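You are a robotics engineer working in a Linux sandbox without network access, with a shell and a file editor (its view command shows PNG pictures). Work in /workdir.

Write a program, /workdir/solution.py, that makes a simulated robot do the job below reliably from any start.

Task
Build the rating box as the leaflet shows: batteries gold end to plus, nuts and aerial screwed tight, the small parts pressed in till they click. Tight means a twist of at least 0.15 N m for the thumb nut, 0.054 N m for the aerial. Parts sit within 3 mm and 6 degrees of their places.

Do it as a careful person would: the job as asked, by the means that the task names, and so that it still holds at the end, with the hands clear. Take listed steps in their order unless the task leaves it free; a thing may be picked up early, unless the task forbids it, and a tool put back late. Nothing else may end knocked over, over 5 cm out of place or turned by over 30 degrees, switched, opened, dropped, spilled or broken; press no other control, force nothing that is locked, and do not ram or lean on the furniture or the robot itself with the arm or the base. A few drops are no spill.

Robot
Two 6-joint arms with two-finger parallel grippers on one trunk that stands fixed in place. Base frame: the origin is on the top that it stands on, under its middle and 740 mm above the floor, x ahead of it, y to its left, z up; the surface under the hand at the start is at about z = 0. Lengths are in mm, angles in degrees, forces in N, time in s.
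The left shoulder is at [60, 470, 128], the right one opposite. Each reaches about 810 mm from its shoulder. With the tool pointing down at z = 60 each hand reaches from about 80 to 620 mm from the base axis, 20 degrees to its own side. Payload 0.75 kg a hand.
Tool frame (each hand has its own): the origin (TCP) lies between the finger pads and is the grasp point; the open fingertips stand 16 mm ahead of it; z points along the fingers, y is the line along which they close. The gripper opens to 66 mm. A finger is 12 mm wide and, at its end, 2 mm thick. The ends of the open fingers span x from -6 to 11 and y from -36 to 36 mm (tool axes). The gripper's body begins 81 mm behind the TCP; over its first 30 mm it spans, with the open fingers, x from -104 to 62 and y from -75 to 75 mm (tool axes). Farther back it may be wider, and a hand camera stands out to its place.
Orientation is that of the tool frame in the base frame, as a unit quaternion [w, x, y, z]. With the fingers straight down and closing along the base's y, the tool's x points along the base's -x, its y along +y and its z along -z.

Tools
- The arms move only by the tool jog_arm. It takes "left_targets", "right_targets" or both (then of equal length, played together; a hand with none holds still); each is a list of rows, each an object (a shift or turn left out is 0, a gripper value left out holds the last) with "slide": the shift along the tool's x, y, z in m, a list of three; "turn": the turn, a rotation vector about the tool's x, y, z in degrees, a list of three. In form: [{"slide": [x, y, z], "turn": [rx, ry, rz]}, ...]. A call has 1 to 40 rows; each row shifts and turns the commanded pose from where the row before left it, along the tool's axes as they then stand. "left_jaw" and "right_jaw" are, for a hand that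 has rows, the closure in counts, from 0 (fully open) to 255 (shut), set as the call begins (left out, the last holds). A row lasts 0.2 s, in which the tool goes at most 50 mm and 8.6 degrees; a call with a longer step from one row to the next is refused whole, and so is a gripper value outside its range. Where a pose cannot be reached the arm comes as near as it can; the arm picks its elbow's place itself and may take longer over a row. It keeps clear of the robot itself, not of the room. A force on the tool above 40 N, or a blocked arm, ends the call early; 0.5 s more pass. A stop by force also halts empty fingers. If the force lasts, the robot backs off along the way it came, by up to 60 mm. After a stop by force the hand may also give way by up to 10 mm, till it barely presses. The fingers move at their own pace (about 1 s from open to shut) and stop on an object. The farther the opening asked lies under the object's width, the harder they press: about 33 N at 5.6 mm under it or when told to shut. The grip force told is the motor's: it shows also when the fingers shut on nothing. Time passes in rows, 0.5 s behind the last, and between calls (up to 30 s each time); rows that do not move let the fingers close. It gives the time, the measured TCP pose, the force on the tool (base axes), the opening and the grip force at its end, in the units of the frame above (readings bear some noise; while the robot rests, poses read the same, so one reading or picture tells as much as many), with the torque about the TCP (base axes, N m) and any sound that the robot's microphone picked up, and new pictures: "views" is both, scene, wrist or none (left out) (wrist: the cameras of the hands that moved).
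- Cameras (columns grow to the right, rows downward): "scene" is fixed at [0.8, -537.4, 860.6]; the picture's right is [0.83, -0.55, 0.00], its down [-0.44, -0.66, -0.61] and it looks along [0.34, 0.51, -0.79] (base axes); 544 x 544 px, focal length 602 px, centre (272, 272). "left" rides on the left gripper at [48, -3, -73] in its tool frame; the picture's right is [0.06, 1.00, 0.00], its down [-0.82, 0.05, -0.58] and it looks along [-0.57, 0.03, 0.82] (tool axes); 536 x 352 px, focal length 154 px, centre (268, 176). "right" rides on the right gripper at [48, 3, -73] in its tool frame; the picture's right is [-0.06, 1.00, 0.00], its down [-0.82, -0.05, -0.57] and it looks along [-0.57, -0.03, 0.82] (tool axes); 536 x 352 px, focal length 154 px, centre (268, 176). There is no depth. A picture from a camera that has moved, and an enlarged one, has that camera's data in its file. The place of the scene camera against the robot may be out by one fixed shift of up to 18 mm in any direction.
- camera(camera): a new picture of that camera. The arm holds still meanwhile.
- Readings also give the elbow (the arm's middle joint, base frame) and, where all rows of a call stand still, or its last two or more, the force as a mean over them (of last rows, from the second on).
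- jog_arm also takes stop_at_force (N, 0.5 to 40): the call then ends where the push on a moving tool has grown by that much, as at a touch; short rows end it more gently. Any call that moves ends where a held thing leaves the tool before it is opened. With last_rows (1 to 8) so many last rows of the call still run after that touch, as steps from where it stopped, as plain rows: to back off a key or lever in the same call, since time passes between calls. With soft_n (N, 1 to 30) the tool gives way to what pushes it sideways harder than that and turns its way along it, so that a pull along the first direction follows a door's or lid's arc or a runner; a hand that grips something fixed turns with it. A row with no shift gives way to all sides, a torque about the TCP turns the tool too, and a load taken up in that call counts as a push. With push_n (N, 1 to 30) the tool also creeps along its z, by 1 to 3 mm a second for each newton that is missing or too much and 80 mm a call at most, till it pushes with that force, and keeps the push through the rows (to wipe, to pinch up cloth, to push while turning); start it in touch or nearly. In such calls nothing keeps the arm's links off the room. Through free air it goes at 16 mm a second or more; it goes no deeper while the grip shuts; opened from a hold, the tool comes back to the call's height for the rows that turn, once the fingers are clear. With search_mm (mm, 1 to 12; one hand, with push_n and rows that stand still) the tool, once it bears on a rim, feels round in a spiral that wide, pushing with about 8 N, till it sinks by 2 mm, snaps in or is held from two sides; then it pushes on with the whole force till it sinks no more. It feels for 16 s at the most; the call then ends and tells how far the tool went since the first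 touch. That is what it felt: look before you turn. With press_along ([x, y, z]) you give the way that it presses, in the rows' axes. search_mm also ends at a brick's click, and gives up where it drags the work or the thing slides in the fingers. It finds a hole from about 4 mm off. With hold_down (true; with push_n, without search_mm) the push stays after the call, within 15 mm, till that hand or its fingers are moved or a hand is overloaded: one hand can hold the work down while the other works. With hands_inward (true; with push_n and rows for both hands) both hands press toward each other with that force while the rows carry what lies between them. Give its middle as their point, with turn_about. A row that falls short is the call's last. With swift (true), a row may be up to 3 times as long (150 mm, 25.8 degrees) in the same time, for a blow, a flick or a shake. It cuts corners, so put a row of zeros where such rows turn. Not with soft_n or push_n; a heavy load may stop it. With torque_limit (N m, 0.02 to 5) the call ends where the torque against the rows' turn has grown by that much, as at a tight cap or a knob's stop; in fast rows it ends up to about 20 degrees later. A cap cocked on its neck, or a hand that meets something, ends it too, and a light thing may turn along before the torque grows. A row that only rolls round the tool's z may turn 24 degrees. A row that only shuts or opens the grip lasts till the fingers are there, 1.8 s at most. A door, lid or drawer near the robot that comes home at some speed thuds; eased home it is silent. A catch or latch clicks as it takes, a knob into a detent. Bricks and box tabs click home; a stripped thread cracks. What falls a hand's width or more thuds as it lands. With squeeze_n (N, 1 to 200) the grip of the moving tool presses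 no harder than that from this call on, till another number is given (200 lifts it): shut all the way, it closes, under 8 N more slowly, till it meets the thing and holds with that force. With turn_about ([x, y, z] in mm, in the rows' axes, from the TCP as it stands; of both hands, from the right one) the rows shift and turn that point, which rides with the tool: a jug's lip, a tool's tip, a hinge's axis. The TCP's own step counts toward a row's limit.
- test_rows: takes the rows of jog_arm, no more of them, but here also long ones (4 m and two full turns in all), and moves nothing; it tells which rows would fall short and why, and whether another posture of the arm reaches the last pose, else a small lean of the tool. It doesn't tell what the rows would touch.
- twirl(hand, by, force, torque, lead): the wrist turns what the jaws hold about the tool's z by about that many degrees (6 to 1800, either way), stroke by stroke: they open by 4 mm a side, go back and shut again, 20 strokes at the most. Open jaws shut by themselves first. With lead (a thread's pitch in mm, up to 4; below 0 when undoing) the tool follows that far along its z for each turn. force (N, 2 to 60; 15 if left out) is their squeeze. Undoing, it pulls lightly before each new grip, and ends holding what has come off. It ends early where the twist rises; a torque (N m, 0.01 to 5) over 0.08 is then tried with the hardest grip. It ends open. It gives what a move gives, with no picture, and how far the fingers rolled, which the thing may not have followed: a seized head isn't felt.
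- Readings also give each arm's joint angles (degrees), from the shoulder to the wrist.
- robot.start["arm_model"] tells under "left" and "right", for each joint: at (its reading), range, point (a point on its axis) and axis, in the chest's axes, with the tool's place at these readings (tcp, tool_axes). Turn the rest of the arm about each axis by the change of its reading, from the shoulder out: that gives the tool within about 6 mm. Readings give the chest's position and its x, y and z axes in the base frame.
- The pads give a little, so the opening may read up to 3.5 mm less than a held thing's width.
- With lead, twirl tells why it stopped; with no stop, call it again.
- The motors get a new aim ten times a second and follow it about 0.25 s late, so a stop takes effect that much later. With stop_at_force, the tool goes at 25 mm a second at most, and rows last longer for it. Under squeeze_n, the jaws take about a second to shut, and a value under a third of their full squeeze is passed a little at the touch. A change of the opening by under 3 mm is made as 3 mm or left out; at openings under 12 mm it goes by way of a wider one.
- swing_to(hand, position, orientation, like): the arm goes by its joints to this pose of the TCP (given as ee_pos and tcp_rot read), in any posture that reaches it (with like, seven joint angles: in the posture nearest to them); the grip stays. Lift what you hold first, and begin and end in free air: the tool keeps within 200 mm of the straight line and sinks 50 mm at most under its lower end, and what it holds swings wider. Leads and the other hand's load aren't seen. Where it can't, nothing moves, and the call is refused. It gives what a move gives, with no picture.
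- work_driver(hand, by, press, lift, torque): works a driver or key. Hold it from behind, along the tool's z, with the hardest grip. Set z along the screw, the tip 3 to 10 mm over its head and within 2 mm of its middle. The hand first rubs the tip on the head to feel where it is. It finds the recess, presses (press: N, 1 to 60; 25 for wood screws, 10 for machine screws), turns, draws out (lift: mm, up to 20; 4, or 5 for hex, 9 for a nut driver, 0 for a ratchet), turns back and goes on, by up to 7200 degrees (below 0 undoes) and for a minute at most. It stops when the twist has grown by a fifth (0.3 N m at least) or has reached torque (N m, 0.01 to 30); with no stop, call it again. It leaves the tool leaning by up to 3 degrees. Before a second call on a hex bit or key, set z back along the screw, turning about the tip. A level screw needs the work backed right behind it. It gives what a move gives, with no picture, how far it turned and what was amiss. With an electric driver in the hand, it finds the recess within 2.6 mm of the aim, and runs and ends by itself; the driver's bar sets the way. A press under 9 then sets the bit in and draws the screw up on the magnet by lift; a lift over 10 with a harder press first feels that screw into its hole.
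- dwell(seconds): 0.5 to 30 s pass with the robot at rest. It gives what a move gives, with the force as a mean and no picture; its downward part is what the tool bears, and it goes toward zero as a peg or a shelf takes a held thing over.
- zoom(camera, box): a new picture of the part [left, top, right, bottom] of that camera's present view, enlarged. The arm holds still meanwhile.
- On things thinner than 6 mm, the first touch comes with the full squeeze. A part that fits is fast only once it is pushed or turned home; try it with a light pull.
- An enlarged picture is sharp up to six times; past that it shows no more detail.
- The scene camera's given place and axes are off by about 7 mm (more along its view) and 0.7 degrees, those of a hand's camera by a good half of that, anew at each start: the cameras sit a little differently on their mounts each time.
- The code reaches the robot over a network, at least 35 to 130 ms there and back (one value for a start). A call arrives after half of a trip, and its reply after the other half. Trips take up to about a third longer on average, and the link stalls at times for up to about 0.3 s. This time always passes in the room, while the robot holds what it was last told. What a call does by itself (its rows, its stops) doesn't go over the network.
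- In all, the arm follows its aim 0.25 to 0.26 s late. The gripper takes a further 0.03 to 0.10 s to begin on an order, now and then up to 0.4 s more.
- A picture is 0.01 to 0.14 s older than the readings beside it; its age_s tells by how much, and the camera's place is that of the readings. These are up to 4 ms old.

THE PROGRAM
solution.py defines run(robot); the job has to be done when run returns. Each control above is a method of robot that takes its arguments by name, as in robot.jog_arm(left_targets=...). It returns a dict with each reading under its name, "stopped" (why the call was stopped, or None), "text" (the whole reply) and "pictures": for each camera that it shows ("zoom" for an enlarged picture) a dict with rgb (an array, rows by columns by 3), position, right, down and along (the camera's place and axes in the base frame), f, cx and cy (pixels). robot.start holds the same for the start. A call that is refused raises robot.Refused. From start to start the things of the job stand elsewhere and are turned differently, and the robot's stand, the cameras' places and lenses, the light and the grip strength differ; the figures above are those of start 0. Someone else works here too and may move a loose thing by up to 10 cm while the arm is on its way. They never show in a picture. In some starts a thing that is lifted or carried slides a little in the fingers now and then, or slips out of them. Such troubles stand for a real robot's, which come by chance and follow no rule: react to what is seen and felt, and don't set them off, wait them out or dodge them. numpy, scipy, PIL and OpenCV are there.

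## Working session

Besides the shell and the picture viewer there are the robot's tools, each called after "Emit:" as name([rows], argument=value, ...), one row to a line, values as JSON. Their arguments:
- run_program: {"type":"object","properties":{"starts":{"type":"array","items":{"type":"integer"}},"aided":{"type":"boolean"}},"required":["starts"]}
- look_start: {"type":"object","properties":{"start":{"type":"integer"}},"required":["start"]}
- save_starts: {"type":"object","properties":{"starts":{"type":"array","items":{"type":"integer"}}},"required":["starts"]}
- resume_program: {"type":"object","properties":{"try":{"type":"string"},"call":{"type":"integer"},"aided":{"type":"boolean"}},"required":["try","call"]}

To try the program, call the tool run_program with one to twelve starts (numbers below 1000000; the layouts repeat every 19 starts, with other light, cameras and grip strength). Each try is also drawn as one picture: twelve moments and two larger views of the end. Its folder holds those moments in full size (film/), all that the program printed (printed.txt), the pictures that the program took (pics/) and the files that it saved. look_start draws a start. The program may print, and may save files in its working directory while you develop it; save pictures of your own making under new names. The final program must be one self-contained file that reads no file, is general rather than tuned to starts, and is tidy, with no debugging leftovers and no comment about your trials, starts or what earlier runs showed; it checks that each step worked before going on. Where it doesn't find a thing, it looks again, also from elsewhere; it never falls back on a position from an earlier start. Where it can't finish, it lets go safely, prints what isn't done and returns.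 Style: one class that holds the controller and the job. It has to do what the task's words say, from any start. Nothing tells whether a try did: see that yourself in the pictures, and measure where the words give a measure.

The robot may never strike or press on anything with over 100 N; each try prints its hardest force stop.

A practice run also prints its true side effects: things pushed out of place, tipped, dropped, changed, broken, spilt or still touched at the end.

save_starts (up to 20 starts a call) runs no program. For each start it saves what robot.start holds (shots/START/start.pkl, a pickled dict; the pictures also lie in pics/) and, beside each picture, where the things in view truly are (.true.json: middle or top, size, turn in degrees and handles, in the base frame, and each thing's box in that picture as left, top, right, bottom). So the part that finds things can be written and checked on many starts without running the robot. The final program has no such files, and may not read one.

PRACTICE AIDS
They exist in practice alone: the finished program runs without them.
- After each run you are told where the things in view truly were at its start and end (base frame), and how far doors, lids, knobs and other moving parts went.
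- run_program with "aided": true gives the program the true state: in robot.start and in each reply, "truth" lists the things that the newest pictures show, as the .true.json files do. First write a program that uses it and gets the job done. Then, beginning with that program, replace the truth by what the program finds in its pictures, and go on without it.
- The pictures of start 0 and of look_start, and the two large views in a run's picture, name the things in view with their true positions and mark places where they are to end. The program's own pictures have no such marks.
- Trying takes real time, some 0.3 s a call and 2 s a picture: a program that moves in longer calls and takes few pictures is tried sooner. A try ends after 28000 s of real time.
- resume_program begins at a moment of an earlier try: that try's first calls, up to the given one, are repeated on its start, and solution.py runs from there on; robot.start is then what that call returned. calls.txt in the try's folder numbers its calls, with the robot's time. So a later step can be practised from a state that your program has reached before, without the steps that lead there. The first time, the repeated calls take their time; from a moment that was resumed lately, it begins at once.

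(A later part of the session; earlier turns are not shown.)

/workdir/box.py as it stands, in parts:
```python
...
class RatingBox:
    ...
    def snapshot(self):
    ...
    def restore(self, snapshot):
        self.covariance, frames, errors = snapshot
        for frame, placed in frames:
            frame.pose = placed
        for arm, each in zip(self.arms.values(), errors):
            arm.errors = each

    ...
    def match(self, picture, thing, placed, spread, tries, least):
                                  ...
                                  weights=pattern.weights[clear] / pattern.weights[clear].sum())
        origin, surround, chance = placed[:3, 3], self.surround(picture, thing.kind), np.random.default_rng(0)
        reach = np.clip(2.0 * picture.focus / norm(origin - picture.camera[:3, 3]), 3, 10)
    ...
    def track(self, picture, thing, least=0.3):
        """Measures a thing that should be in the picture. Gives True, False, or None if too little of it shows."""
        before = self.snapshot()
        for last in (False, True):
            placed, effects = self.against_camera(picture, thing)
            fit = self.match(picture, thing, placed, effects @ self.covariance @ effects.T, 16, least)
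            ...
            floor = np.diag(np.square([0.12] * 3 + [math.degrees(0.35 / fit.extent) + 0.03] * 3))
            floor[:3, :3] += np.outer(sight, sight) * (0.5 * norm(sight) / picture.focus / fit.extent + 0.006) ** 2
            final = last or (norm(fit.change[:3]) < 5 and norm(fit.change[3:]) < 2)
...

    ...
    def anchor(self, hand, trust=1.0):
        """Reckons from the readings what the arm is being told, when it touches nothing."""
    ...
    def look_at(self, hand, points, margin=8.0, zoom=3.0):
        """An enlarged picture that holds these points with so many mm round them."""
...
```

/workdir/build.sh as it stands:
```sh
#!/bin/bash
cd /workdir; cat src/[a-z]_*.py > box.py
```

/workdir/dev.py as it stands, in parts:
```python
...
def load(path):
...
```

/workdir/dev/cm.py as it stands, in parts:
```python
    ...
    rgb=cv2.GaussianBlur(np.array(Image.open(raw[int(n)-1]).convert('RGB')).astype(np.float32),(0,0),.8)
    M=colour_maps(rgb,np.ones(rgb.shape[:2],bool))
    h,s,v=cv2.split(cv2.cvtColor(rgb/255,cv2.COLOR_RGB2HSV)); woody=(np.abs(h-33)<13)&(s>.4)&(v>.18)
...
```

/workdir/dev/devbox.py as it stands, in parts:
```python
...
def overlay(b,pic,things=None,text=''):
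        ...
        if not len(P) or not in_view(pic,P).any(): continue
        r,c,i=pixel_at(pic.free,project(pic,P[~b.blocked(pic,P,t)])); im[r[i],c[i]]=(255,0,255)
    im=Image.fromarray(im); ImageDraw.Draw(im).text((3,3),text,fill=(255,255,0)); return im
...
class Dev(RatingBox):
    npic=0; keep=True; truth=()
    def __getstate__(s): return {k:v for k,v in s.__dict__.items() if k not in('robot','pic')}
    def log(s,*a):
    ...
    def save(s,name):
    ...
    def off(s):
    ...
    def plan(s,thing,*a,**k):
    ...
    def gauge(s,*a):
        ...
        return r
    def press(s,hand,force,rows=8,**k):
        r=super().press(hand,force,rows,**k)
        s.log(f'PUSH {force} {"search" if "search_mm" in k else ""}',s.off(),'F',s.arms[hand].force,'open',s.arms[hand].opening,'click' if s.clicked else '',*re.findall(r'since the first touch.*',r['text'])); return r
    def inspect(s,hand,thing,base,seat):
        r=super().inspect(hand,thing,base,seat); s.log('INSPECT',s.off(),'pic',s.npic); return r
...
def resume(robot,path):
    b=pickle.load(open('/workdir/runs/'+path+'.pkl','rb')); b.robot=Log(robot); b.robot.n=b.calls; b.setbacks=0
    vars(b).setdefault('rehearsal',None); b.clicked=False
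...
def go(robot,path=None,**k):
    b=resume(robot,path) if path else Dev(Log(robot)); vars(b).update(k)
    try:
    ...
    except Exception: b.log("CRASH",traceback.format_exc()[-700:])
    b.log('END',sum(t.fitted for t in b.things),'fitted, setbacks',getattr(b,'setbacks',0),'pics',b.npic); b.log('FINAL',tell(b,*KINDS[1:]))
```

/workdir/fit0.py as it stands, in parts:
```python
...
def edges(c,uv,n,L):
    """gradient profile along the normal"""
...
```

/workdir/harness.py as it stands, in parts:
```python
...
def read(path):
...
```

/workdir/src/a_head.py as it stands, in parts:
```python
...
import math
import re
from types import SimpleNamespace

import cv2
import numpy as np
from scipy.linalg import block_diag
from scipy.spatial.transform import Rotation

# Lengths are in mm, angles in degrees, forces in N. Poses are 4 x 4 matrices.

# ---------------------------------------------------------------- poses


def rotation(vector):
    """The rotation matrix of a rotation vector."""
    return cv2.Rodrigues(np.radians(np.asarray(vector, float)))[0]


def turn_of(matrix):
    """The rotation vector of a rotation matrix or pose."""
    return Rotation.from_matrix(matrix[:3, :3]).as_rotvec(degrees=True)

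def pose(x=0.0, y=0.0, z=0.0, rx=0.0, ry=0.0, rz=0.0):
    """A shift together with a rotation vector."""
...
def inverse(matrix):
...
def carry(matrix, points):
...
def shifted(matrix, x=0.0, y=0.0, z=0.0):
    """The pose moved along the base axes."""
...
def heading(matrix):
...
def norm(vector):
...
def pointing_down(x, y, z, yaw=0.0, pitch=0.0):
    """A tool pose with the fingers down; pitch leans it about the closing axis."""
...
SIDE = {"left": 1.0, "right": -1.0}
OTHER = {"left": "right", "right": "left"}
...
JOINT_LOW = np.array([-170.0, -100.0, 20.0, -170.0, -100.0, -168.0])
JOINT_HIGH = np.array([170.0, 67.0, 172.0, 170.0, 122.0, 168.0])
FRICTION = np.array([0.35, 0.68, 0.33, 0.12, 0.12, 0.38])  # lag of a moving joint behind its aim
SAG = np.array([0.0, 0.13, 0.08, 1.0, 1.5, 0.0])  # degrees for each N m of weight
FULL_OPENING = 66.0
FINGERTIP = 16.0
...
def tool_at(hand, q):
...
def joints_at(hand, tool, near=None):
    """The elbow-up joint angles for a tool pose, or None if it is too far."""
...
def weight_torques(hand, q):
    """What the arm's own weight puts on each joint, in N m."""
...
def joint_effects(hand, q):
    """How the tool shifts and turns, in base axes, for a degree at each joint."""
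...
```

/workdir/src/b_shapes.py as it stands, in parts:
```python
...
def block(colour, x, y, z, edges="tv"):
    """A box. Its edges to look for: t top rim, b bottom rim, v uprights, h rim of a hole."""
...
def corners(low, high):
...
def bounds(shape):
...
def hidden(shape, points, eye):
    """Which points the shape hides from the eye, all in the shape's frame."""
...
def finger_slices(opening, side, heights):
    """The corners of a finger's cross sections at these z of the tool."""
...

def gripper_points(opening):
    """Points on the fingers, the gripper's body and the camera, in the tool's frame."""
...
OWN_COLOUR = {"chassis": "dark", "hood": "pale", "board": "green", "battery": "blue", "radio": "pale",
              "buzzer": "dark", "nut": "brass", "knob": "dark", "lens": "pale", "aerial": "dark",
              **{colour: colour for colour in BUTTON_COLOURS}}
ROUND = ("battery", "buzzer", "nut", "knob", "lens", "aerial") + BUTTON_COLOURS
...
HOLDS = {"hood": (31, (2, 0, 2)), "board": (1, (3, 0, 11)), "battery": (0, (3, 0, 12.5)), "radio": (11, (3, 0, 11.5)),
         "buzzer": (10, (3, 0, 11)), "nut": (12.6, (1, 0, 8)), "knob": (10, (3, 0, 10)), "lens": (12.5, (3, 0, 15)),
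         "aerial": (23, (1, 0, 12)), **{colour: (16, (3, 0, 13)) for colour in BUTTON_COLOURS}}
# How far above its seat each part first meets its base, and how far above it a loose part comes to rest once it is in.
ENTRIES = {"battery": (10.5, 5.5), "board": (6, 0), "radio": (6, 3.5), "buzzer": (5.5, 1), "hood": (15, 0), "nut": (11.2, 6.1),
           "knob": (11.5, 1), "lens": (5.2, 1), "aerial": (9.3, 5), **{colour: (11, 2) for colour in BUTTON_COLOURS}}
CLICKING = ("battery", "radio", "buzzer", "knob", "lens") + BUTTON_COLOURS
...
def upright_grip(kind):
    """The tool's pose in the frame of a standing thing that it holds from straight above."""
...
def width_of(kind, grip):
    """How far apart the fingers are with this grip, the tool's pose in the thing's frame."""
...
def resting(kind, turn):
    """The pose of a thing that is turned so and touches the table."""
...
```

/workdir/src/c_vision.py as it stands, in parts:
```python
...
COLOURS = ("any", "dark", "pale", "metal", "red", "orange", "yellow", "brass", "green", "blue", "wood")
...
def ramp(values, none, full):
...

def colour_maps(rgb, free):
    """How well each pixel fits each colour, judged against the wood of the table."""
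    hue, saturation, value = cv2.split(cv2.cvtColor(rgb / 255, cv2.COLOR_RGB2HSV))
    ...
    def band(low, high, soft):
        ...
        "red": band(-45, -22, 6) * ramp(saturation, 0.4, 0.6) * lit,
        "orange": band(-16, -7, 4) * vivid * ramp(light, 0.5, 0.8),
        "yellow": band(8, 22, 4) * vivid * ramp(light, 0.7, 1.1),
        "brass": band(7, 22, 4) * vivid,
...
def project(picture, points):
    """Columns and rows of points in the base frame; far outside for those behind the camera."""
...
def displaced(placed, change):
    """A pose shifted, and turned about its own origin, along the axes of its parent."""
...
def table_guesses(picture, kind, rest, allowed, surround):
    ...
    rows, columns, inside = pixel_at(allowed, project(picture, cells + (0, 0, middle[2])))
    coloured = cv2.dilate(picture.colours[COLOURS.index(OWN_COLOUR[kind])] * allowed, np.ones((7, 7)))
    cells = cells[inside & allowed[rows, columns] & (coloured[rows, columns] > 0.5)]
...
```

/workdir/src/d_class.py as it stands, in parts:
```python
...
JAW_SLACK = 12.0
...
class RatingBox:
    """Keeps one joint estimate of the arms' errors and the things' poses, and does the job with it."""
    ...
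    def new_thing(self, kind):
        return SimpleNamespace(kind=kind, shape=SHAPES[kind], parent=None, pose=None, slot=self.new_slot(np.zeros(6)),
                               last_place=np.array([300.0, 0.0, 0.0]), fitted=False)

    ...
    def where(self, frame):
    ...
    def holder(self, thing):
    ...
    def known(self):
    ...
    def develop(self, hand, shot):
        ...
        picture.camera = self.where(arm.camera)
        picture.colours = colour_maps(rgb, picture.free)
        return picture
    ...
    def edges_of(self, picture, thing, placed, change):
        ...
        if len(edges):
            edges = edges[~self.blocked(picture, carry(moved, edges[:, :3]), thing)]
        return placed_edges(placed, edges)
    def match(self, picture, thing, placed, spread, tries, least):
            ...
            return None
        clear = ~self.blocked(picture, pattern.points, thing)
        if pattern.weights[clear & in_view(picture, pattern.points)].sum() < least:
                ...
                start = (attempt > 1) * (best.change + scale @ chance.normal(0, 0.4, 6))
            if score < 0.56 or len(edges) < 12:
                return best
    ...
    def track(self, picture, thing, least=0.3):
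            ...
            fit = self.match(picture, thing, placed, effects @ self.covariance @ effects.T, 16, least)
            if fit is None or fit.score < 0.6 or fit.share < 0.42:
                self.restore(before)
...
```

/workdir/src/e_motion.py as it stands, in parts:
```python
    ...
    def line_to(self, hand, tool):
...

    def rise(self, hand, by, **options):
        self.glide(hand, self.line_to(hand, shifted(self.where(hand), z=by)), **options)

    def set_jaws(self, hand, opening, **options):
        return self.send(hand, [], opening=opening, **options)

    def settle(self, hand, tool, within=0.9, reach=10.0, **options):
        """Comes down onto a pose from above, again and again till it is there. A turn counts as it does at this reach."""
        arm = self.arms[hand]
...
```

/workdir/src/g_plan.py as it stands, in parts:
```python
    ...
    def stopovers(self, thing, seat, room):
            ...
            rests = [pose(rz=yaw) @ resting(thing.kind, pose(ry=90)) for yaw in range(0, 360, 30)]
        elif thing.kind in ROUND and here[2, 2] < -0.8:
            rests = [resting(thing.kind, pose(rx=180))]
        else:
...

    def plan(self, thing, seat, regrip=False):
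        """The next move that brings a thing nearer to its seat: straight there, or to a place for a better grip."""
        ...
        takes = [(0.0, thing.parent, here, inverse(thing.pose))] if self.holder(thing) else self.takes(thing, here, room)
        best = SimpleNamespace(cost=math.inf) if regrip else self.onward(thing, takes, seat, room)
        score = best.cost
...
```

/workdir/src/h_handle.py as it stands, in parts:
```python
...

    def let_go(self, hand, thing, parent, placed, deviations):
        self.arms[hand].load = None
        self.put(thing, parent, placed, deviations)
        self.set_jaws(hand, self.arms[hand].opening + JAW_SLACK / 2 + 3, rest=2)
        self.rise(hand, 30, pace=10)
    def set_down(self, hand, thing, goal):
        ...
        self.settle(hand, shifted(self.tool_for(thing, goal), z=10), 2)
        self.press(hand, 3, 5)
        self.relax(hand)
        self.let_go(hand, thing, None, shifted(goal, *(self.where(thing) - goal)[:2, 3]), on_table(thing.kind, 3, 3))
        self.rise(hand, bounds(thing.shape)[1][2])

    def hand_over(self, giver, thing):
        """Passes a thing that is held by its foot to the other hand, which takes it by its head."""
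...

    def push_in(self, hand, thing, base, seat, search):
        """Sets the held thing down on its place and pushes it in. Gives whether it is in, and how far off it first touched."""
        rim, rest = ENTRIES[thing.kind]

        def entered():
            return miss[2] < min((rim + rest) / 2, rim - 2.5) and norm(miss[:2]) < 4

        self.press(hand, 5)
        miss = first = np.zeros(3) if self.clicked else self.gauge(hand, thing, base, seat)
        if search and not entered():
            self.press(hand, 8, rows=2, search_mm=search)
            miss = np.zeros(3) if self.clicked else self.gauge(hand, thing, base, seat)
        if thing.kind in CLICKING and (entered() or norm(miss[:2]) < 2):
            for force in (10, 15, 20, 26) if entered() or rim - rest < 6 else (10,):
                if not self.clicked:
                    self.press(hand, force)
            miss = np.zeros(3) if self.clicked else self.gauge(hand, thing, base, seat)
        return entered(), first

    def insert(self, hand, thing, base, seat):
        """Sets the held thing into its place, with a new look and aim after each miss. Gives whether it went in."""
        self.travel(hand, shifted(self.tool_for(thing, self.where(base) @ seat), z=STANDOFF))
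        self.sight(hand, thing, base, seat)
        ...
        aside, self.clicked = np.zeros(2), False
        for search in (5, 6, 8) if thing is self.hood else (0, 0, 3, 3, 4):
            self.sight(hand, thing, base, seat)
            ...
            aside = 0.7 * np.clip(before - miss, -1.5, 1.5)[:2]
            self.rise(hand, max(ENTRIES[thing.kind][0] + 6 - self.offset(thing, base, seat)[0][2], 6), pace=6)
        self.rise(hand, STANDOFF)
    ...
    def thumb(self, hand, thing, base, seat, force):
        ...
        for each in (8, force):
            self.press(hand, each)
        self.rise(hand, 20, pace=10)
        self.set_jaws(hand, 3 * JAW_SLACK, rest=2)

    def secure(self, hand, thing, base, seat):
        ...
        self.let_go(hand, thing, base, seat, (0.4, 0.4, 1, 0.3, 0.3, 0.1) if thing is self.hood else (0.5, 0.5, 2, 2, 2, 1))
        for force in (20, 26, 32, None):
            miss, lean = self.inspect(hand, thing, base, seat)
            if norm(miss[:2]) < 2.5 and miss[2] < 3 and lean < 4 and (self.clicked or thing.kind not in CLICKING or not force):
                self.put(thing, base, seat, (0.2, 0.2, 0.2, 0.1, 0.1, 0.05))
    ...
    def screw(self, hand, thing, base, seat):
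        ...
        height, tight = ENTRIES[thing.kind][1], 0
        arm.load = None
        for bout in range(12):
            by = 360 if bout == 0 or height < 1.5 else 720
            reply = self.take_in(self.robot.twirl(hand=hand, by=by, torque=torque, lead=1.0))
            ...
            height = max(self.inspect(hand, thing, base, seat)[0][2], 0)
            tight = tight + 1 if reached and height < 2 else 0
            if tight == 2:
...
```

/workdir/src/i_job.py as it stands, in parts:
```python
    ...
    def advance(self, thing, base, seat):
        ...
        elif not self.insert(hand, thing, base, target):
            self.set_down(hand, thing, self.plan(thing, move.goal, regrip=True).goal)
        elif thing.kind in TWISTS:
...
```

View /workdir/v/a.png

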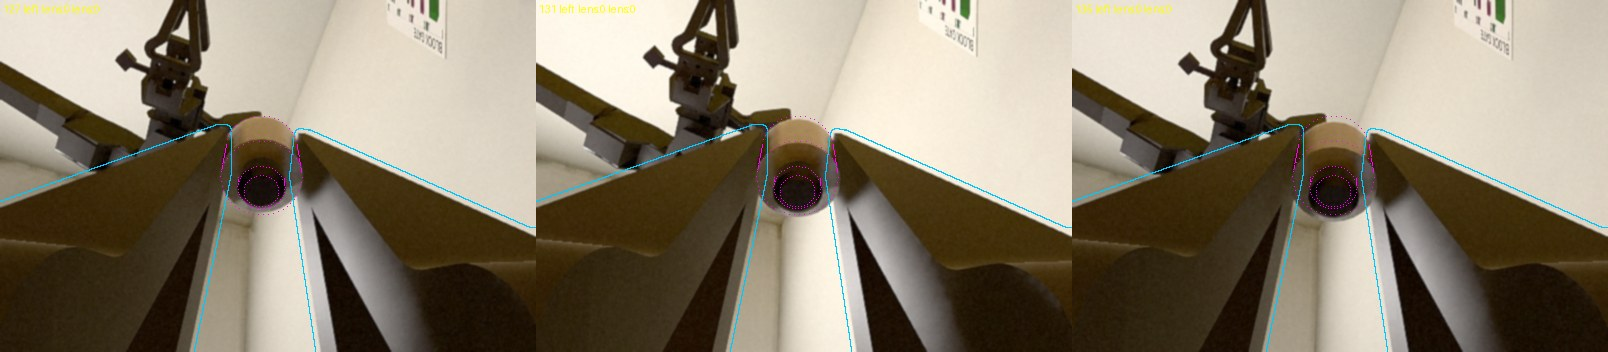

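```bash
cd /workdir && cp -r src src_bak5 && python - <<'EOF'
import re
def sub(f,a,b,n=1):
    s=open('src/'+f).read(); assert s.count(a)>=1,(f,a); open('src/'+f,'w').write(s.replace(a,b) if n==0 else s.replace(a,b,n))
def method(f,name,new):
    s=open('src/'+f).read(); m=re.search(r'    def '+name+r'\(.*?(?=\n    def |\n    # ---|\n\n\ndef |\Z)',s,re.S); assert m,name
    open('src/'+f,'w').write(s[:m.start()]+new.strip('\n')+'\n'+s[m.end():])
open('dev/ed.py','w').write('''import re
def sub(f,a,b,n=1):
    s=open('/workdir/src/'+f).read(); assert s.count(a)>=1,(f,a); open('/workdir/src/'+f,'w').write(s.replace(a,b) if n==0 else s.replace(a,b,n))
def method(f,name,new):
    s=open('/workdir/src/'+f).read(); m=re.search(r'    def '+name+r'\\(.*?(?=\\n    def |\\n    # ---|\\n\\ndef |\\Z)',s,re.S); assert m,name
    open('/workdir/src/'+f,'w').write(s[:m.start()]+(new.strip('\\n')+'\\n'+s[m.end():] if new else s[m.end()+1:]))
def func(f,name,new):
    s=open('/workdir/src/'+f).read(); m=re.search(r'^def '+name+r'\\(.*?(?=\\n\\n\\n|\\n?\\Z)',s,re.S|re.M); assert m,name
    open('/workdir/src/'+f,'w').write(s[:m.start()]+(new.strip('\\n')+s[m.end():] if new else s[m.end()+3:]))
''')
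sub('a_head.py','FULL_OPENING = 66.0','GIVE = np.array([0.0, 0.13, 0.28, 1.0, 1.5, 0.0])  # degrees for each N m that a push adds\nFULL_OPENING = 66.0')
# colours
sub('c_vision.py','''def colour_maps(rgb, free):
    """How well each pixel fits each colour, judged against the wood of the table."""''','''def colour_maps(rgb, free, shaded):
    """How well each pixel fits each colour, judged against the wood of the table; shaded says that the hand is close above."""''')
sub('c_vision.py','''"orange": band(-16, -7, 4) * vivid * ramp(light, 0.5, 0.8),
        "yellow": band(8, 22, 4) * vivid * ramp(light, 0.7, 1.1),''','''"orange": band(-16, -7 + 3 * shaded, 4) * vivid * ramp(light * (1 + shaded), 0.5, 0.8),
        "yellow": band(8, 22, 4) * vivid * ramp(light * (1 + shaded), 0.7, 1.1),''')
sub('c_vision.py','''    coloured = cv2.dilate(picture.colours[COLOURS.index(OWN_COLOUR[kind])] * allowed, np.ones((7, 7)))''','''    reach = max(7, int(picture.focus * (16 / picture.camera[2, 3] - 0.025)))
    coloured = cv2.dilate(picture.colours[COLOURS.index(OWN_COLOUR[kind])] * allowed, np.ones((reach, reach)))''')
sub('d_class.py','colour_maps(rgb, picture.free)','colour_maps(rgb, picture.free, picture.camera[2, 3] < 250)')
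# cover
sub('b_shapes.py','def gripper_points(opening):','''def finger_blocks(opening, held):
    """Blocks round the fingers, in the frame of the thing that they hold in this pose."""
    pieces = [carry(inverse(held), finger_slices(opening, side, span)) for side in (-1, 1) for span in ((17, 10), (10, 0), (0, -20))]
    return [block("any", *zip(piece.min(0), piece.max(0))) for piece in pieces]


def gripper_points(opening):''')
sub('d_class.py','last_place=np.array([300.0, 0.0, 0.0]), fitted=False)','last_place=np.array([300.0, 0.0, 0.0]), cover=[], fitted=False)')
method('d_class.py','blocked','''
    def blocked(self, picture, points, thing, placed):
        """Which of these points on a thing in this pose lie behind another thing, or behind the other hand's fingers."""
        eye = picture.camera[:3, 3]
        covered = np.zeros(len(points), bool)
        pixels = project(picture, points)
        for shape, at in [(other.shape, self.where(other)) for other in self.known() if other is not thing] + [(thing.cover, placed)]:
            if shape:
                box = project(picture, carry(at, corners(*bounds(shape))))
                if (box.max(0) > pixels.min(0)).all() and (box.min(0) < pixels.max(0)).all():
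                    covered |= hidden(shape, carry(inverse(at), points), carry(inverse(at), eye))
        return covered
''')
sub('d_class.py','self.blocked(picture, carry(moved, edges[:, :3]), thing)]','self.blocked(picture, carry(moved, edges[:, :3]), thing, moved)]')
sub('d_class.py','self.blocked(picture, pattern.points, thing)','self.blocked(picture, pattern.points, thing, placed)')
sub('d_class.py','if score < 0.56 or len(edges) < 12:','if (score < 0.56 and not self.holder(thing)) or len(edges) < 12:')
sub('d_class.py','if fit is None or fit.score < 0.6 or fit.share < 0.42:','if fit is None or fit.share < 0.42 or (fit.score < 0.6 and not (self.holder(thing) and fit.share > 0.6)):')
# motion
method('e_motion.py','rise','''
    def rise(self, hand, by, **options):
        goal = shifted(self.where(hand), z=by)
        for _ in range(3):
            self.glide(hand, self.line_to(hand, goal), **options)
            if (goal - self.where(hand))[2, 3] < 4 + by / 8:
                return
''')
method('e_motion.py','relax','''
    def bearing(self, hand, force):
        """What the joints have to be told for the tool to press down with this force where it stands."""
        arm = self.arms[hand]
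        levers = np.degrees(joint_effects(hand, arm.q)[2]) / 1000
        return arm.q - SAG * weight_torques(hand, arm.q) + FRICTION * arm.lead - GIVE * levers * force

    def press(self, hand, force, rows=8, **options):
        """Pushes down with this force. Before a firm push the joints are told how far they will give, so that it bears straight."""
        arm = self.arms[hand]
        aims = [self.bearing(hand, force)] if force > 10 else []
        down = -tool_at(hand, (aims + [arm.aim])[0])[2, :3]
        reply = self.send(hand, aims, pace=3, rest=rows, push_n=force, press_along=down.tolist(), **options)
        told, felt = arm.aim, self.bearing(hand, max(arm.force[2], 0))
        crept = shifted(tool_at(hand, told), z=(tool_at(hand, felt) - tool_at(hand, told))[2, 3])
        arm.aim = felt if reply["stopped"] else joints_at(hand, crept, told)
        return reply

    def relax(self, hand):
        """Aims the arm at where it stands, so that it presses on nothing and stays there when friction stops holding it."""
        self.arms[hand].lead = np.zeros(6)
        self.send(hand, [self.bearing(hand, 0)], pace=10)
''')
s=open('src/h_handle.py').read(); i=s.index('    def press('); j=s.index('    def let_go('); open('src/h_handle.py','w').write(s[:i]+s[j:])
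sub('h_handle.py','''        self.arms[hand].load = None
        self.put(thing, parent, placed, deviations)
''','''        self.relax(hand)
        self.arms[hand].load = None
        self.put(thing, parent, placed, deviations)
''')
sub('h_handle.py','''        self.press(hand, 3, 5)
        self.relax(hand)
''','''        self.press(hand, 4, 10)
''')
method('h_handle.py','clasp','''
    def clasp(self, hand, thing, within=3.0):
        """Shuts the fingers on a thing that lies between them, and checks its width."""
        arm, held = self.arms[hand], inverse(self.where(hand)) @ self.where(thing)
        width = width_of(thing.kind, inverse(held))
        self.set_jaws(hand, 0, rest=3)
        if abs(arm.opening - width + 1.4) > within:
            self.set_jaws(hand, width + JAW_SLACK, rest=2)
            raise RuntimeError(f"the fingers missed the {thing.kind}")
        held[1, 3] -= carry(held, (0, 0, HOLDS[thing.kind][0]))[1]
        self.put(thing, hand, held, (1.2, 0.3, 1.0, 1, 1, 1.5))
        arm.load = thing
''')
method('h_handle.py','hand_over','''
    def receive(self, taker, thing, grip):
        """Closes in on a thing that the other hand holds out, with a new look at each stage, and takes hold of it."""
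        for back in (35, 15, 4, 0):
            self.loosen(thing, (1.5, 1.5, 1.5, 0, 0, 0))
            if not self.track(self.look_at(taker, self.box_of(thing), 6 + back, 5), thing, 0.2):
                raise RuntimeError(f"the {taker} camera does not show the {thing.kind}")
            self.settle(taker, self.where(thing) @ grip @ pose(z=-back), 0.8 + back / 10)
        self.clasp(taker, thing, 1.5)

    def hand_over(self, giver, thing):
        """Passes a thing that is held by its foot to the other hand, which takes it by its head."""
        taker = OTHER[giver]
        grips = [pose(rz=heading(inverse(thing.pose)) + turn) @ upright_grip(thing.kind) for turn in (90, -90)]
        placed, grip = self.meeting(giver, inverse(thing.pose), grips)
        for hand, tool in ((giver, self.tool_for(thing, placed)), (taker, placed @ grip @ pose(z=-70))):
            self.travel(hand, pointing_down(270, SIDE[hand] * 200, 260))
            self.travel(hand, tool, opening=FULL_OPENING if hand == taker else None)
        self.check_grip(self.look_at(giver, self.box_of(thing)), thing)
        held = thing.pose
        thing.cover = finger_blocks(self.arms[giver].opening, held)
        self.put(thing, None, self.where(thing), (10, 10, 10, 2.5, 2.5, 2.5))
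        try:
            overlap = max(block.high[2] for block in thing.cover) - carry(grip, (0, 0, FINGERTIP))[2]
            if overlap > 9:
                raise RuntimeError(f"the {thing.kind} sits too deep in the fingers")
            self.receive(taker, thing, shifted(grip, z=np.clip(overlap - 4, 0, 2.5)))
        except RuntimeError:
            self.put(thing, giver, held, (1.2, 0.3, 1.0, 1, 3, 1.5))
            self.back_away(taker)
            self.put_aside(thing)
            raise
        finally:
            thing.cover = []
        self.arms[giver].load = None
        self.set_jaws(giver, FULL_OPENING, rest=3)
        self.back_away(giver)
        self.travel(taker, pointing_down(270, SIDE[taker] * 200, 260))

    def put_aside(self, thing):
        """Puts a held thing on free table."""
        hand, room = self.holder(thing), self.room()
        takes = [(0.0, hand, self.where(thing), inverse(thing.pose))]
        moves = [self.best_move(thing, takes, stop, room, False) for stop in self.stopovers(thing, self.where(thing), room)]
        if not any(math.isfinite(move.cost) for move in moves):
            raise RuntimeError(f"there is no room to put the {thing.kind} down")
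        self.set_down(hand, thing, min(moves, key=lambda move: move.cost).goal)
''')
method('g_plan.py','meeting','''
    def meeting(self, giver, held, grips):
        """A pose in mid-air for a thing held so, and the one of these grips for the other hand, with both cameras looking down."""
        def merit(choice):
            tools = {giver: choice[0] @ held, OTHER[giver]: choice[0] @ choice[1]}
            postures = [joints_at(hand, tool) for hand, tool in tools.items()]
            if any(q is None for q in postures):
                return -math.inf
            slack = np.minimum(postures - JOINT_LOW * (1, 1, 1, 1, 0, 1), JOINT_HIGH - postures) * (1, 1, 1, 0.5, 1, 0.5)
            return slack.min() + 5 * sum(tool[2, 0] for tool in tools.values())

        places = [pose(x, 0, 230, rx=90 * SIDE[giver]) @ pose(rz=roll) for x in (250, 270, 290) for roll in range(0, 360, 15)]
        return max(((placed, grip) for placed in places for grip in grips), key=merit)
''')
sub('g_plan.py','''        elif thing.kind in ROUND and here[2, 2] < -0.8:
            rests = [resting(thing.kind, pose(rx=180))]''','''        elif thing.kind in ROUND and (thing.pose[2, 2] > 0.8 if self.holder(thing) else here[2, 2] < -0.8):
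            rests = [resting(thing.kind, pose(rx=180))]''')
method('h_handle.py','push_in','''
    def push_in(self, hand, thing, base, seat, search):
        """Sets the held thing down on its place and pushes it in. Gives whether it is in, and how far off it first touched."""
        rim, rest = ENTRIES[thing.kind]

        def measure():
            miss = np.zeros(3) if self.clicked else self.gauge(hand, thing, base, seat)
            return miss, miss[2] < min((rim + rest) / 2, rim - 2.5) and norm(miss[:2]) < 4

        self.press(hand, 5)
        first, entered = measure()
        caught = entered
        if not entered and norm(first[:2]) < search + 1:
            caught = "it sank" in (self.press(hand, 8, rows=2, search_mm=search)["stopped"] or "")
            entered = measure()[1]
        if thing.kind in CLICKING and (entered or caught):
            for force in (10, 15, 20):
                if not self.clicked:
                    self.press(hand, force)
            entered = measure()[1]
        return entered, first
''')
sub('h_handle.py','(0, 0, 3, 3, 4)','(2.5, 2.5, 3, 3, 4)')
sub('h_handle.py','''            self.rise(hand, max(ENTRIES[thing.kind][0] + 6''','''            self.relax(hand)
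            self.rise(hand, max(ENTRIES[thing.kind][0] + 6''')
sub('h_handle.py','''            self.press(hand, each)
        self.rise(hand, 20, pace=10)''','''            self.press(hand, each)
        self.relax(hand)
        self.rise(hand, 20, pace=10)''')
sub('h_handle.py','for force in (20, 26, 32, None):','for force in (20, 30, None):')
sub('h_handle.py','''            if norm(miss[:2]) < 2.5 and miss[2] < 3 and lean < 4 and (self.clicked or thing.kind not in CLICKING or not force):''','''            sits = norm(miss[:2]) < 2.5 and miss[2] < 3 and lean < (8 if self.clicked else 4.5)
            if sits and (self.clicked or thing.kind not in CLICKING or not force):''')
sub('h_handle.py','tight = tight + 1 if reached and height < 2 else 0','tight += reached and height < 2')
sub('h_handle.py','''        arm.load = None
        for bout''','''        arm.load = None
        self.relax(hand)
        for bout''')
sub('b_shapes.py','**{colour: (16, (3, 0, 13)) for','**{colour: (16, (3, 0, 14)) for')
sub('i_job.py','self.set_down(hand, thing, self.plan(thing, move.goal, regrip=True).goal)','self.put_aside(thing)')
sub('g_plan.py','def plan(self, thing, seat, regrip=False):','def plan(self, thing, seat):')
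sub('g_plan.py','best = SimpleNamespace(cost=math.inf) if regrip else self.onward','best = self.onward')
EOF
sed -i 's/b.blocked(pic,P,t)/b.blocked(pic,P,t,W)/; s/npic=0; keep=True/npic=0; keep=False/; s/vars(t).setdefault(.clicked.,False)/vars(t).setdefault("cover",[])/' dev/devbox.py
python - <<'EOF'
s=open('/workdir/dev/devbox.py').read()
s=s.replace("b=resume(robot,path) if path","t0=time.time(); c0=time.process_time(); b=resume(robot,path) if path")
s=s.replace("'pics',b.npic);","'pics',b.npic,f'wall {time.time()-t0:.0f} robot {b.robot.t:.0f} cpu {time.process_time()-c0:.0f}');")
s=s.replace("b.robot.n=b.calls;","b.robot.n=b.calls; open('offset','w').write(str(b.calls));")
s=s.replace("        r=super().press(hand,force,rows,**k)\n","        r=super().press(hand,force,rows,**k)\n")
s=s.replace("    def inspect(","""    def set_down(s,hand,thing,goal):
        s.cur=None; s.log('SETDOWN',thing.kind,goal[:3,3].round()); super().set_down(hand,thing,goal)
    def let_go(s,hand,thing,*a):
        W=s.where(hand); z=s.where(thing)[2,3]; super().let_go(hand,thing,*a); s.log('LETGO z',round(z,1),'rose',(s.where(hand)-W)[:3,3].round(1))
    def inspect(""")
open('/workdir/dev/devbox.py','w').write(s)
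EOF
sed -i 's/np.ones(rgb.shape\[:2\],bool))/np.ones(rgb.shape[:2],bool),True)/' dev/cm.py
./build.sh && python -c "import box" && grep -n "SAVED" runs/042_start{0,1,2,3}/log.txt | awk '{printf "%s %s; ", $1,$3} END{print ""}' | sed 's/runs\/042_//g; s/\/log.txt:[0-9]*//g'
python - <<'EOF'
import sys; sys.path[:0]=['/workdir/dev']
from devbox import *
b=pickle.load(open('/workdir/runs/042_start0/done13.pkl','rb')); b.log=lambda *a:None
for t in b.things: t.cover=[]
lens=[t for t in b.things if t.kind=='lens'][0]
ims=[]
for n in (124,125,126,128,129,130,132,133,134):
    pic,after,_=pickle.load(open(f'/workdir/runs/042_start0/tr/{n}_lens.pkl','rb')); pic.rgb=pic.rgb.astype(np.float32); pic.colours=colour_maps(pic.rgb,pic.free,False)
    held=pose(2.8,0,3.1-(n>126)*2.5-(n>131)*2)
    lens.cover=finger_blocks(14.4,held); lens.parent=None; lens.pose=after
    spread=np.diag(np.square([6,6,6,2.5,2.5,2.5]))
    fit=RatingBox.match(b,pic,lens,after,spread,16,.2)
    W=displaced(after,fit.change); print(n,round(fit.score,2),round(fit.share,2),fit.change.round(1),'range',norm((W-pic.camera)[:3,3]).round(1),'lens mid',carry(W,(0,0,10)).round(1))
    lens.pose=W; ims.append(overlay(b,pic,[lens],str(n)).crop((130,60,400,300)))
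I=Image.new('RGB',(270*5,480))
for k,i in enumerate(ims): I.paste(i,(270*(k%5),240*(k//5)))
I.save('/workdir/v/a.png')
EOF
```

```text
start0:36 surveyed; start0:60 done0; start0:91 done1; start0:121 done2; start0:146 done3; start0:173 done4; start0:210 done5; start0:271 done6; start0:357 done7; start0:398 done8; start0:422 done9; start0:449 done10; start0:473 done11; start0:494 done12; start0:516 done13; start1:62 surveyed; start1:87 done0; start1:115 done1; start1:143 done2; start1:194 done3; start1:223 done4; start1:254 done5; start1:319 done6; start1:435 done7; start1:492 done8; start1:532 done9; start1:566 done10; start1:591 done11; start1:613 done12; start2:36 surveyed; start2:64 done0; start2:88 done1; start2:118 done2; start2:145 done3; start2:174 done4; start2:213 done5; start2:269 done6; start2:400 done7; start2:421 done8; start2:447 done9; start2:473 done10; start2:500 done11; start3:36 surveyed; start3:61 done0; start3:145 done1; start3:176 done2; Traceback (most recent call last):
  File "<stdin>", line 13, in <module>
AttributeError: 'float' object has no attribute 'round'
```

View /workdir/v/a.png

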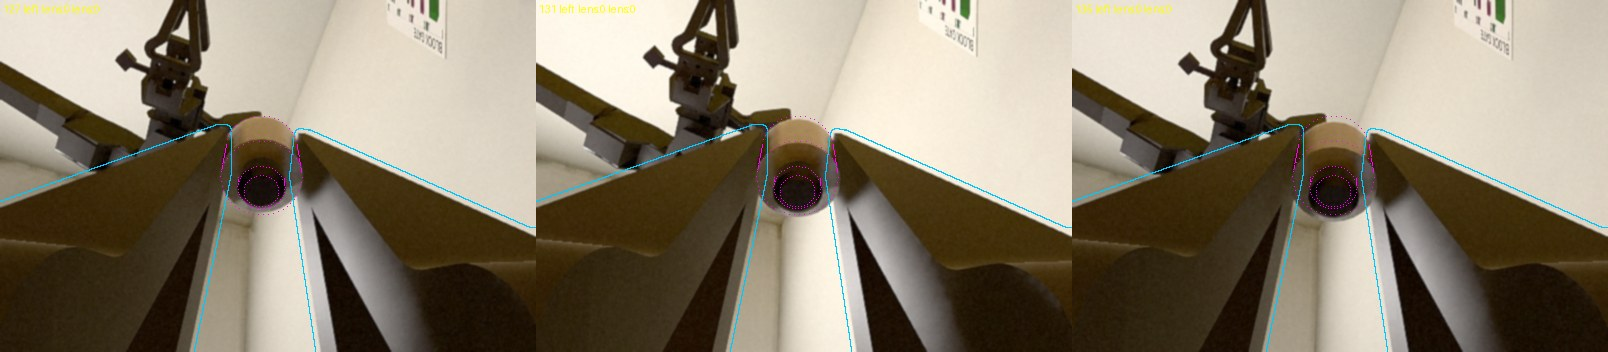

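```bash
cd /workdir && cat > dev/ho.py <<'EOF'
import sys; sys.path[:0]=['/workdir/dev']
from devbox import *
b=pickle.load(open('/workdir/runs/042_start0/done13.pkl','rb')); b.log=lambda *a:None
for t in b.things: t.cover=[]
lens=[t for t in b.things if t.kind=='lens'][0]
ims=[]
for n in (124,125,126,128,129,130,132,133,134):
    pic,after,_=pickle.load(open(f'/workdir/runs/042_start0/tr/{n}_lens.pkl','rb')); pic.rgb=pic.rgb.astype(np.float32); pic.colours=colour_maps(pic.rgb,pic.free,False)
    held=pose(2.8,0,3.1-(n>126)*2.5-(n>131)*2)
    lens.cover=finger_blocks(14.4,held); lens.parent=None; lens.pose=after
    spread=np.diag(np.square([6,6,6,2.5,2.5,2.5]))
    fit=RatingBox.match(b,pic,lens,after,spread,16,.2)
    W=displaced(after,fit.change); print(n,round(fit.score,2),round(fit.share,2),fit.change.round(1),'range',round(norm((W-pic.camera)[:3,3]),1),'lens mid',carry(W,(0,0,10)).round(1))
    lens.pose=W; ims.append(overlay(b,pic,[lens],str(n)).crop((220,110,360,250)).resize((280,280),Image.BICUBIC))
I=Image.new('RGB',(280*5,560))
for k,i in enumerate(ims): I.paste(i,(280*(k%5),280*(k//5)))
I.save('/workdir/v/a.png')
EOF
python dev/ho.py
```

```text
124 0.8 0.91 [ 0.4  0.3  0.   0.2  0.3 -1.3] range 183.8 lens mid [285.7  -6.5 228.2]
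125 0.74 0.89 [ 0.2  0.6 -0.   0.4  0.1 -0.9] range 144.8 lens mid [286.6  -4.7 227.8]
126 0.69 0.72 [ 6.1  7.9 -0.8  0.7  2.8 -5.7] range 131.7 lens mid [291.7   2.8 227. ]
128 0.81 0.89 [-0.9 -0.7  0.2  0.5  0.1  0.7] range 192.1 lens mid [289.    0.1 226.9]
129 0.8 0.8 [ 5.6  8.5  0.2  1.3  0.1 -0.9] range 150.1 lens mid [295.6   7.4 227.8]
130 0.73 0.79 [ 5.3  6.9 -0.7  0.8 -0.1  0.5] range 130.1 lens mid [295.5   5.7 227. ]
132 0.84 0.76 [ 0.3  1.8 -0.2  0.2  0.1 -0.5] range 206.6 lens mid [292.3  14.4 224.4]
133 0.8 0.85 [-0.  -0.   0.   0.4 -0.1 -0.5] range 139.9 lens mid [293.8   8.9 224.8]
134 0.8 0.78 [-0.1 -0.4 -0.   0.1  0.3 -0.8] range 120.5 lens mid [294.8   7.3 224.7]
```

View /workdir/v/a.png

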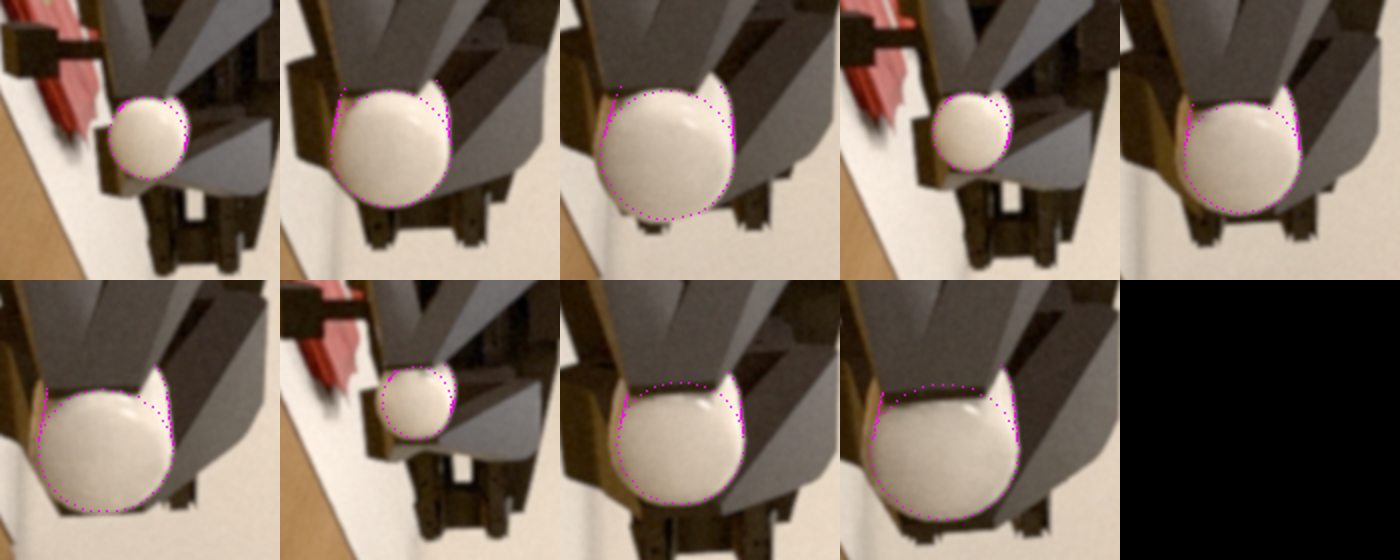

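```bash
cd /workdir && python - <<'EOF'
import sys; sys.path[:0]=['dev']
from ed import *
method('h_handle.py','receive','''
    def receive(self, taker, thing, grip):
        """Closes in on a thing that the other hand holds out. Pictures tell where it is sideways, and a touch how far off."""
        def close_in(back, doubt):
            self.loosen(thing, (doubt, doubt, 0, 0, 0, 0))
            if not self.track(self.look_at(taker, self.box_of(thing), 4 + 3 * doubt, 5), thing, 0.2):
                raise RuntimeError(f"the {taker} camera does not show the {thing.kind}")
            self.settle(taker, self.where(thing) @ grip @ pose(z=-back), 0.8 + back / 20)

        close_in(35, 10)
        close_in(20, 2)
        self.set_jaws(taker, 0, rest=3)
        self.send(taker, [], rest=14, push_n=4)
        tip = carry(inverse(self.where(thing)) @ self.where(taker), (3, 0, FINGERTIP))
        thing.pose = thing.pose @ pose(z=tip[2] - bounds(thing.shape)[1][2])
        self.arms[taker].lead = np.zeros(6)
        self.anchor(taker)
        self.glide(taker, self.line_to(taker, self.where(taker) @ pose(z=-15)), pace=8)
        self.set_jaws(taker, FULL_OPENING, rest=3)
        close_in(4, 2)
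        close_in(0, 1)
        self.clasp(taker, thing, 1.5)
''')
sub('h_handle.py','''        held = thing.pose
        thing.cover = finger_blocks(self.arms[giver].opening, held)
        self.put(thing, None, self.where(thing), (10, 10, 10, 2.5, 2.5, 2.5))
''','''        before = self.snapshot()
        thing.cover = finger_blocks(self.arms[giver].opening, thing.pose)
''')
sub('h_handle.py','''            self.put(thing, giver, held, (1.2, 0.3, 1.0, 1, 3, 1.5))
            self.back_away(taker)
            self.put_aside(thing)
            raise
        finally:
            thing.cover = []
''','''            thing.cover = []
            self.restore(before)
            self.set_jaws(taker, FULL_OPENING, rest=3)
            self.back_away(taker)
            if self.holder(thing):
                self.put_aside(thing)
            raise
        thing.cover, held = [], thing.pose
        self.restore(before)
        self.put(thing, taker, held, (1.2, 0.3, 0.7, 1, 3, 1.5))
''')
sub('d_class.py','''        origin, surround, chance =''','''        own = thing.parent == picture.hand
        origin, surround, chance =''')
sub('d_class.py','(score < 0.56 and not self.holder(thing))','(score < 0.56 and not own)')
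sub('d_class.py','not (self.holder(thing) and fit.share > 0.6)','not (thing.parent == picture.hand and fit.share > 0.6)')
sub('d_class.py','/ fit.extent + 0.006) ** 2','/ fit.extent + (0.15 if thing.cover else 0.006)) ** 2')
sub('d_class.py','''        for frame, placed in frames:
            frame.pose = placed
''','''        for frame, placed in frames:
            if frame.pose is not None:
                frame.pose = placed
''')
EOF
python - <<'EOF'
s=open('/workdir/dev/devbox.py').read()
s=s.replace("    def set_down(","""    def receive(s,taker,thing,grip):
        z=thing.pose[2,3]; s.log('RECEIVE held',thing.pose[:3,3].round(1),'grip z',grip[2,3].round(1)); 
        try: super().receive(taker,thing,grip)
        finally: s.log('RECEIVED',thing.parent,s.lastheld)
    def loosen(s,thing,d):
        if getattr(thing,'cover',0): s.lastheld=thing.pose[:3,3].round(1); s.log(' held',s.lastheld)
        super().loosen(thing,d)
    lastheld=None
    def set_down(""")
open('/workdir/dev/devbox.py','w').write(s)
EOF
./build.sh; grep -n "thing.parent == \|is not thing" box.py | head; cat > solution.py <<'EOF'
import sys; sys.path[:0]=['/workdir/dev']
from devbox import *
def run(robot):
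    go(robot,'042_start0/done13',patience=3)
EOF
```

```text
986:        for shape, at in [(other.shape, self.where(other)) for other in self.known() if other is not thing] + [(thing.cover, placed)]:
1020:        own = thing.parent == picture.hand
1050:            if fit is None or fit.share < 0.42 or (fit.score < 0.6 and not (thing.parent == picture.hand and fit.share > 0.6)):
```

Emit:
resume_program(try="042_start0", call=516, aided=true)

```text
start 0: the program ran to its end; ended at 1939 s after 166 calls; force stops 0; side effects: none; picture: runs/043_start0/film.png
truly, at the start (base frame, mm): rating box chassis middle [363.0, 20.0, 33.0], turned -83.0 degrees; circuit board middle [309.0, 278.0, 22.0], turned -78.0 degrees; rating box hood middle [491.0, 26.0, 28.0], turned -88.0 degrees; battery middle [385.0, 309.0, 15.0], turned -77.0 degrees; battery middle [434.0, 320.0, 15.0], turned -77.0 degrees; radio module middle [129.0, 310.0, 8.0], turned -27.0 degrees; buzzer middle [198.0, 73.0, 8.0], turned -68.0 degrees; thumb nut middle [132.0, 98.0, 9.0], turned 162.0 degrees; thumb nut middle [186.0, 240.0, 9.0], turned -13.0 degrees; red push button middle [260.0, -108.0, 12.0], turned -95.0 degrees; orange push button middle [515.0, -377.0, 12.0], turned 170.0 degrees; yellow push button middle [415.0, -296.0, 12.0], turned 139.0 degrees; green push button middle [222.0, -285.0, 12.0], turned 146.0 degrees; blue push button middle [436.0, -383.0, 12.0], turned 160.0 degrees; volume knob middle [228.0, -176.0, 9.0], turned -62.0 degrees; lamp lens middle [249.0, 43.0, 10.0], turned -14.0 degrees
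truly, at the end (base frame, mm): rating box chassis middle [362.0, 14.0, 33.0], turned -83.0 degrees; circuit board middle [370.0, -45.0, 24.0], turned -83.0 degrees; rating box hood middle [361.0, 14.0, 37.0], turned -83.0 degrees; battery middle [348.0, 121.0, 21.0], turned -83.0 degrees; thumb nut middle [381.0, -137.0, 62.0], turned -138.0 degrees; thumb nut middle [343.0, 165.0, 62.0], turned -13.0 degrees; red push button middle [356.0, 87.0, 54.0], turned -94.0 degrees; orange push button middle [360.0, 53.0, 54.0], turned -155.0 degrees; yellow push button middle [365.0, 18.0, 54.0], turned -173.0 degrees; green push button middle [369.0, -17.0, 54.0], turned 94.0 degrees; blue push button middle [374.0, -51.0, 54.0], turned -137.0 degrees; volume knob middle [351.0, 126.0, 62.0], turned -114.0 degrees; lamp lens middle [162.0, 24.0, 10.0], turned -14.0 degrees; aerial middle [143.0, -105.0, 42.0], turned -147.0 degrees; aerial holder middle [128.0, -82.0, 6.0], turned -57.0 degrees; module holder middle [255.0, 150.0, 6.0], turned -90.0 degrees
lens: the right camera does not show the lens
lens: the right camera does not show the lens
lens: the right camera does not show the lens
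lens: the right camera does not show the lens
```

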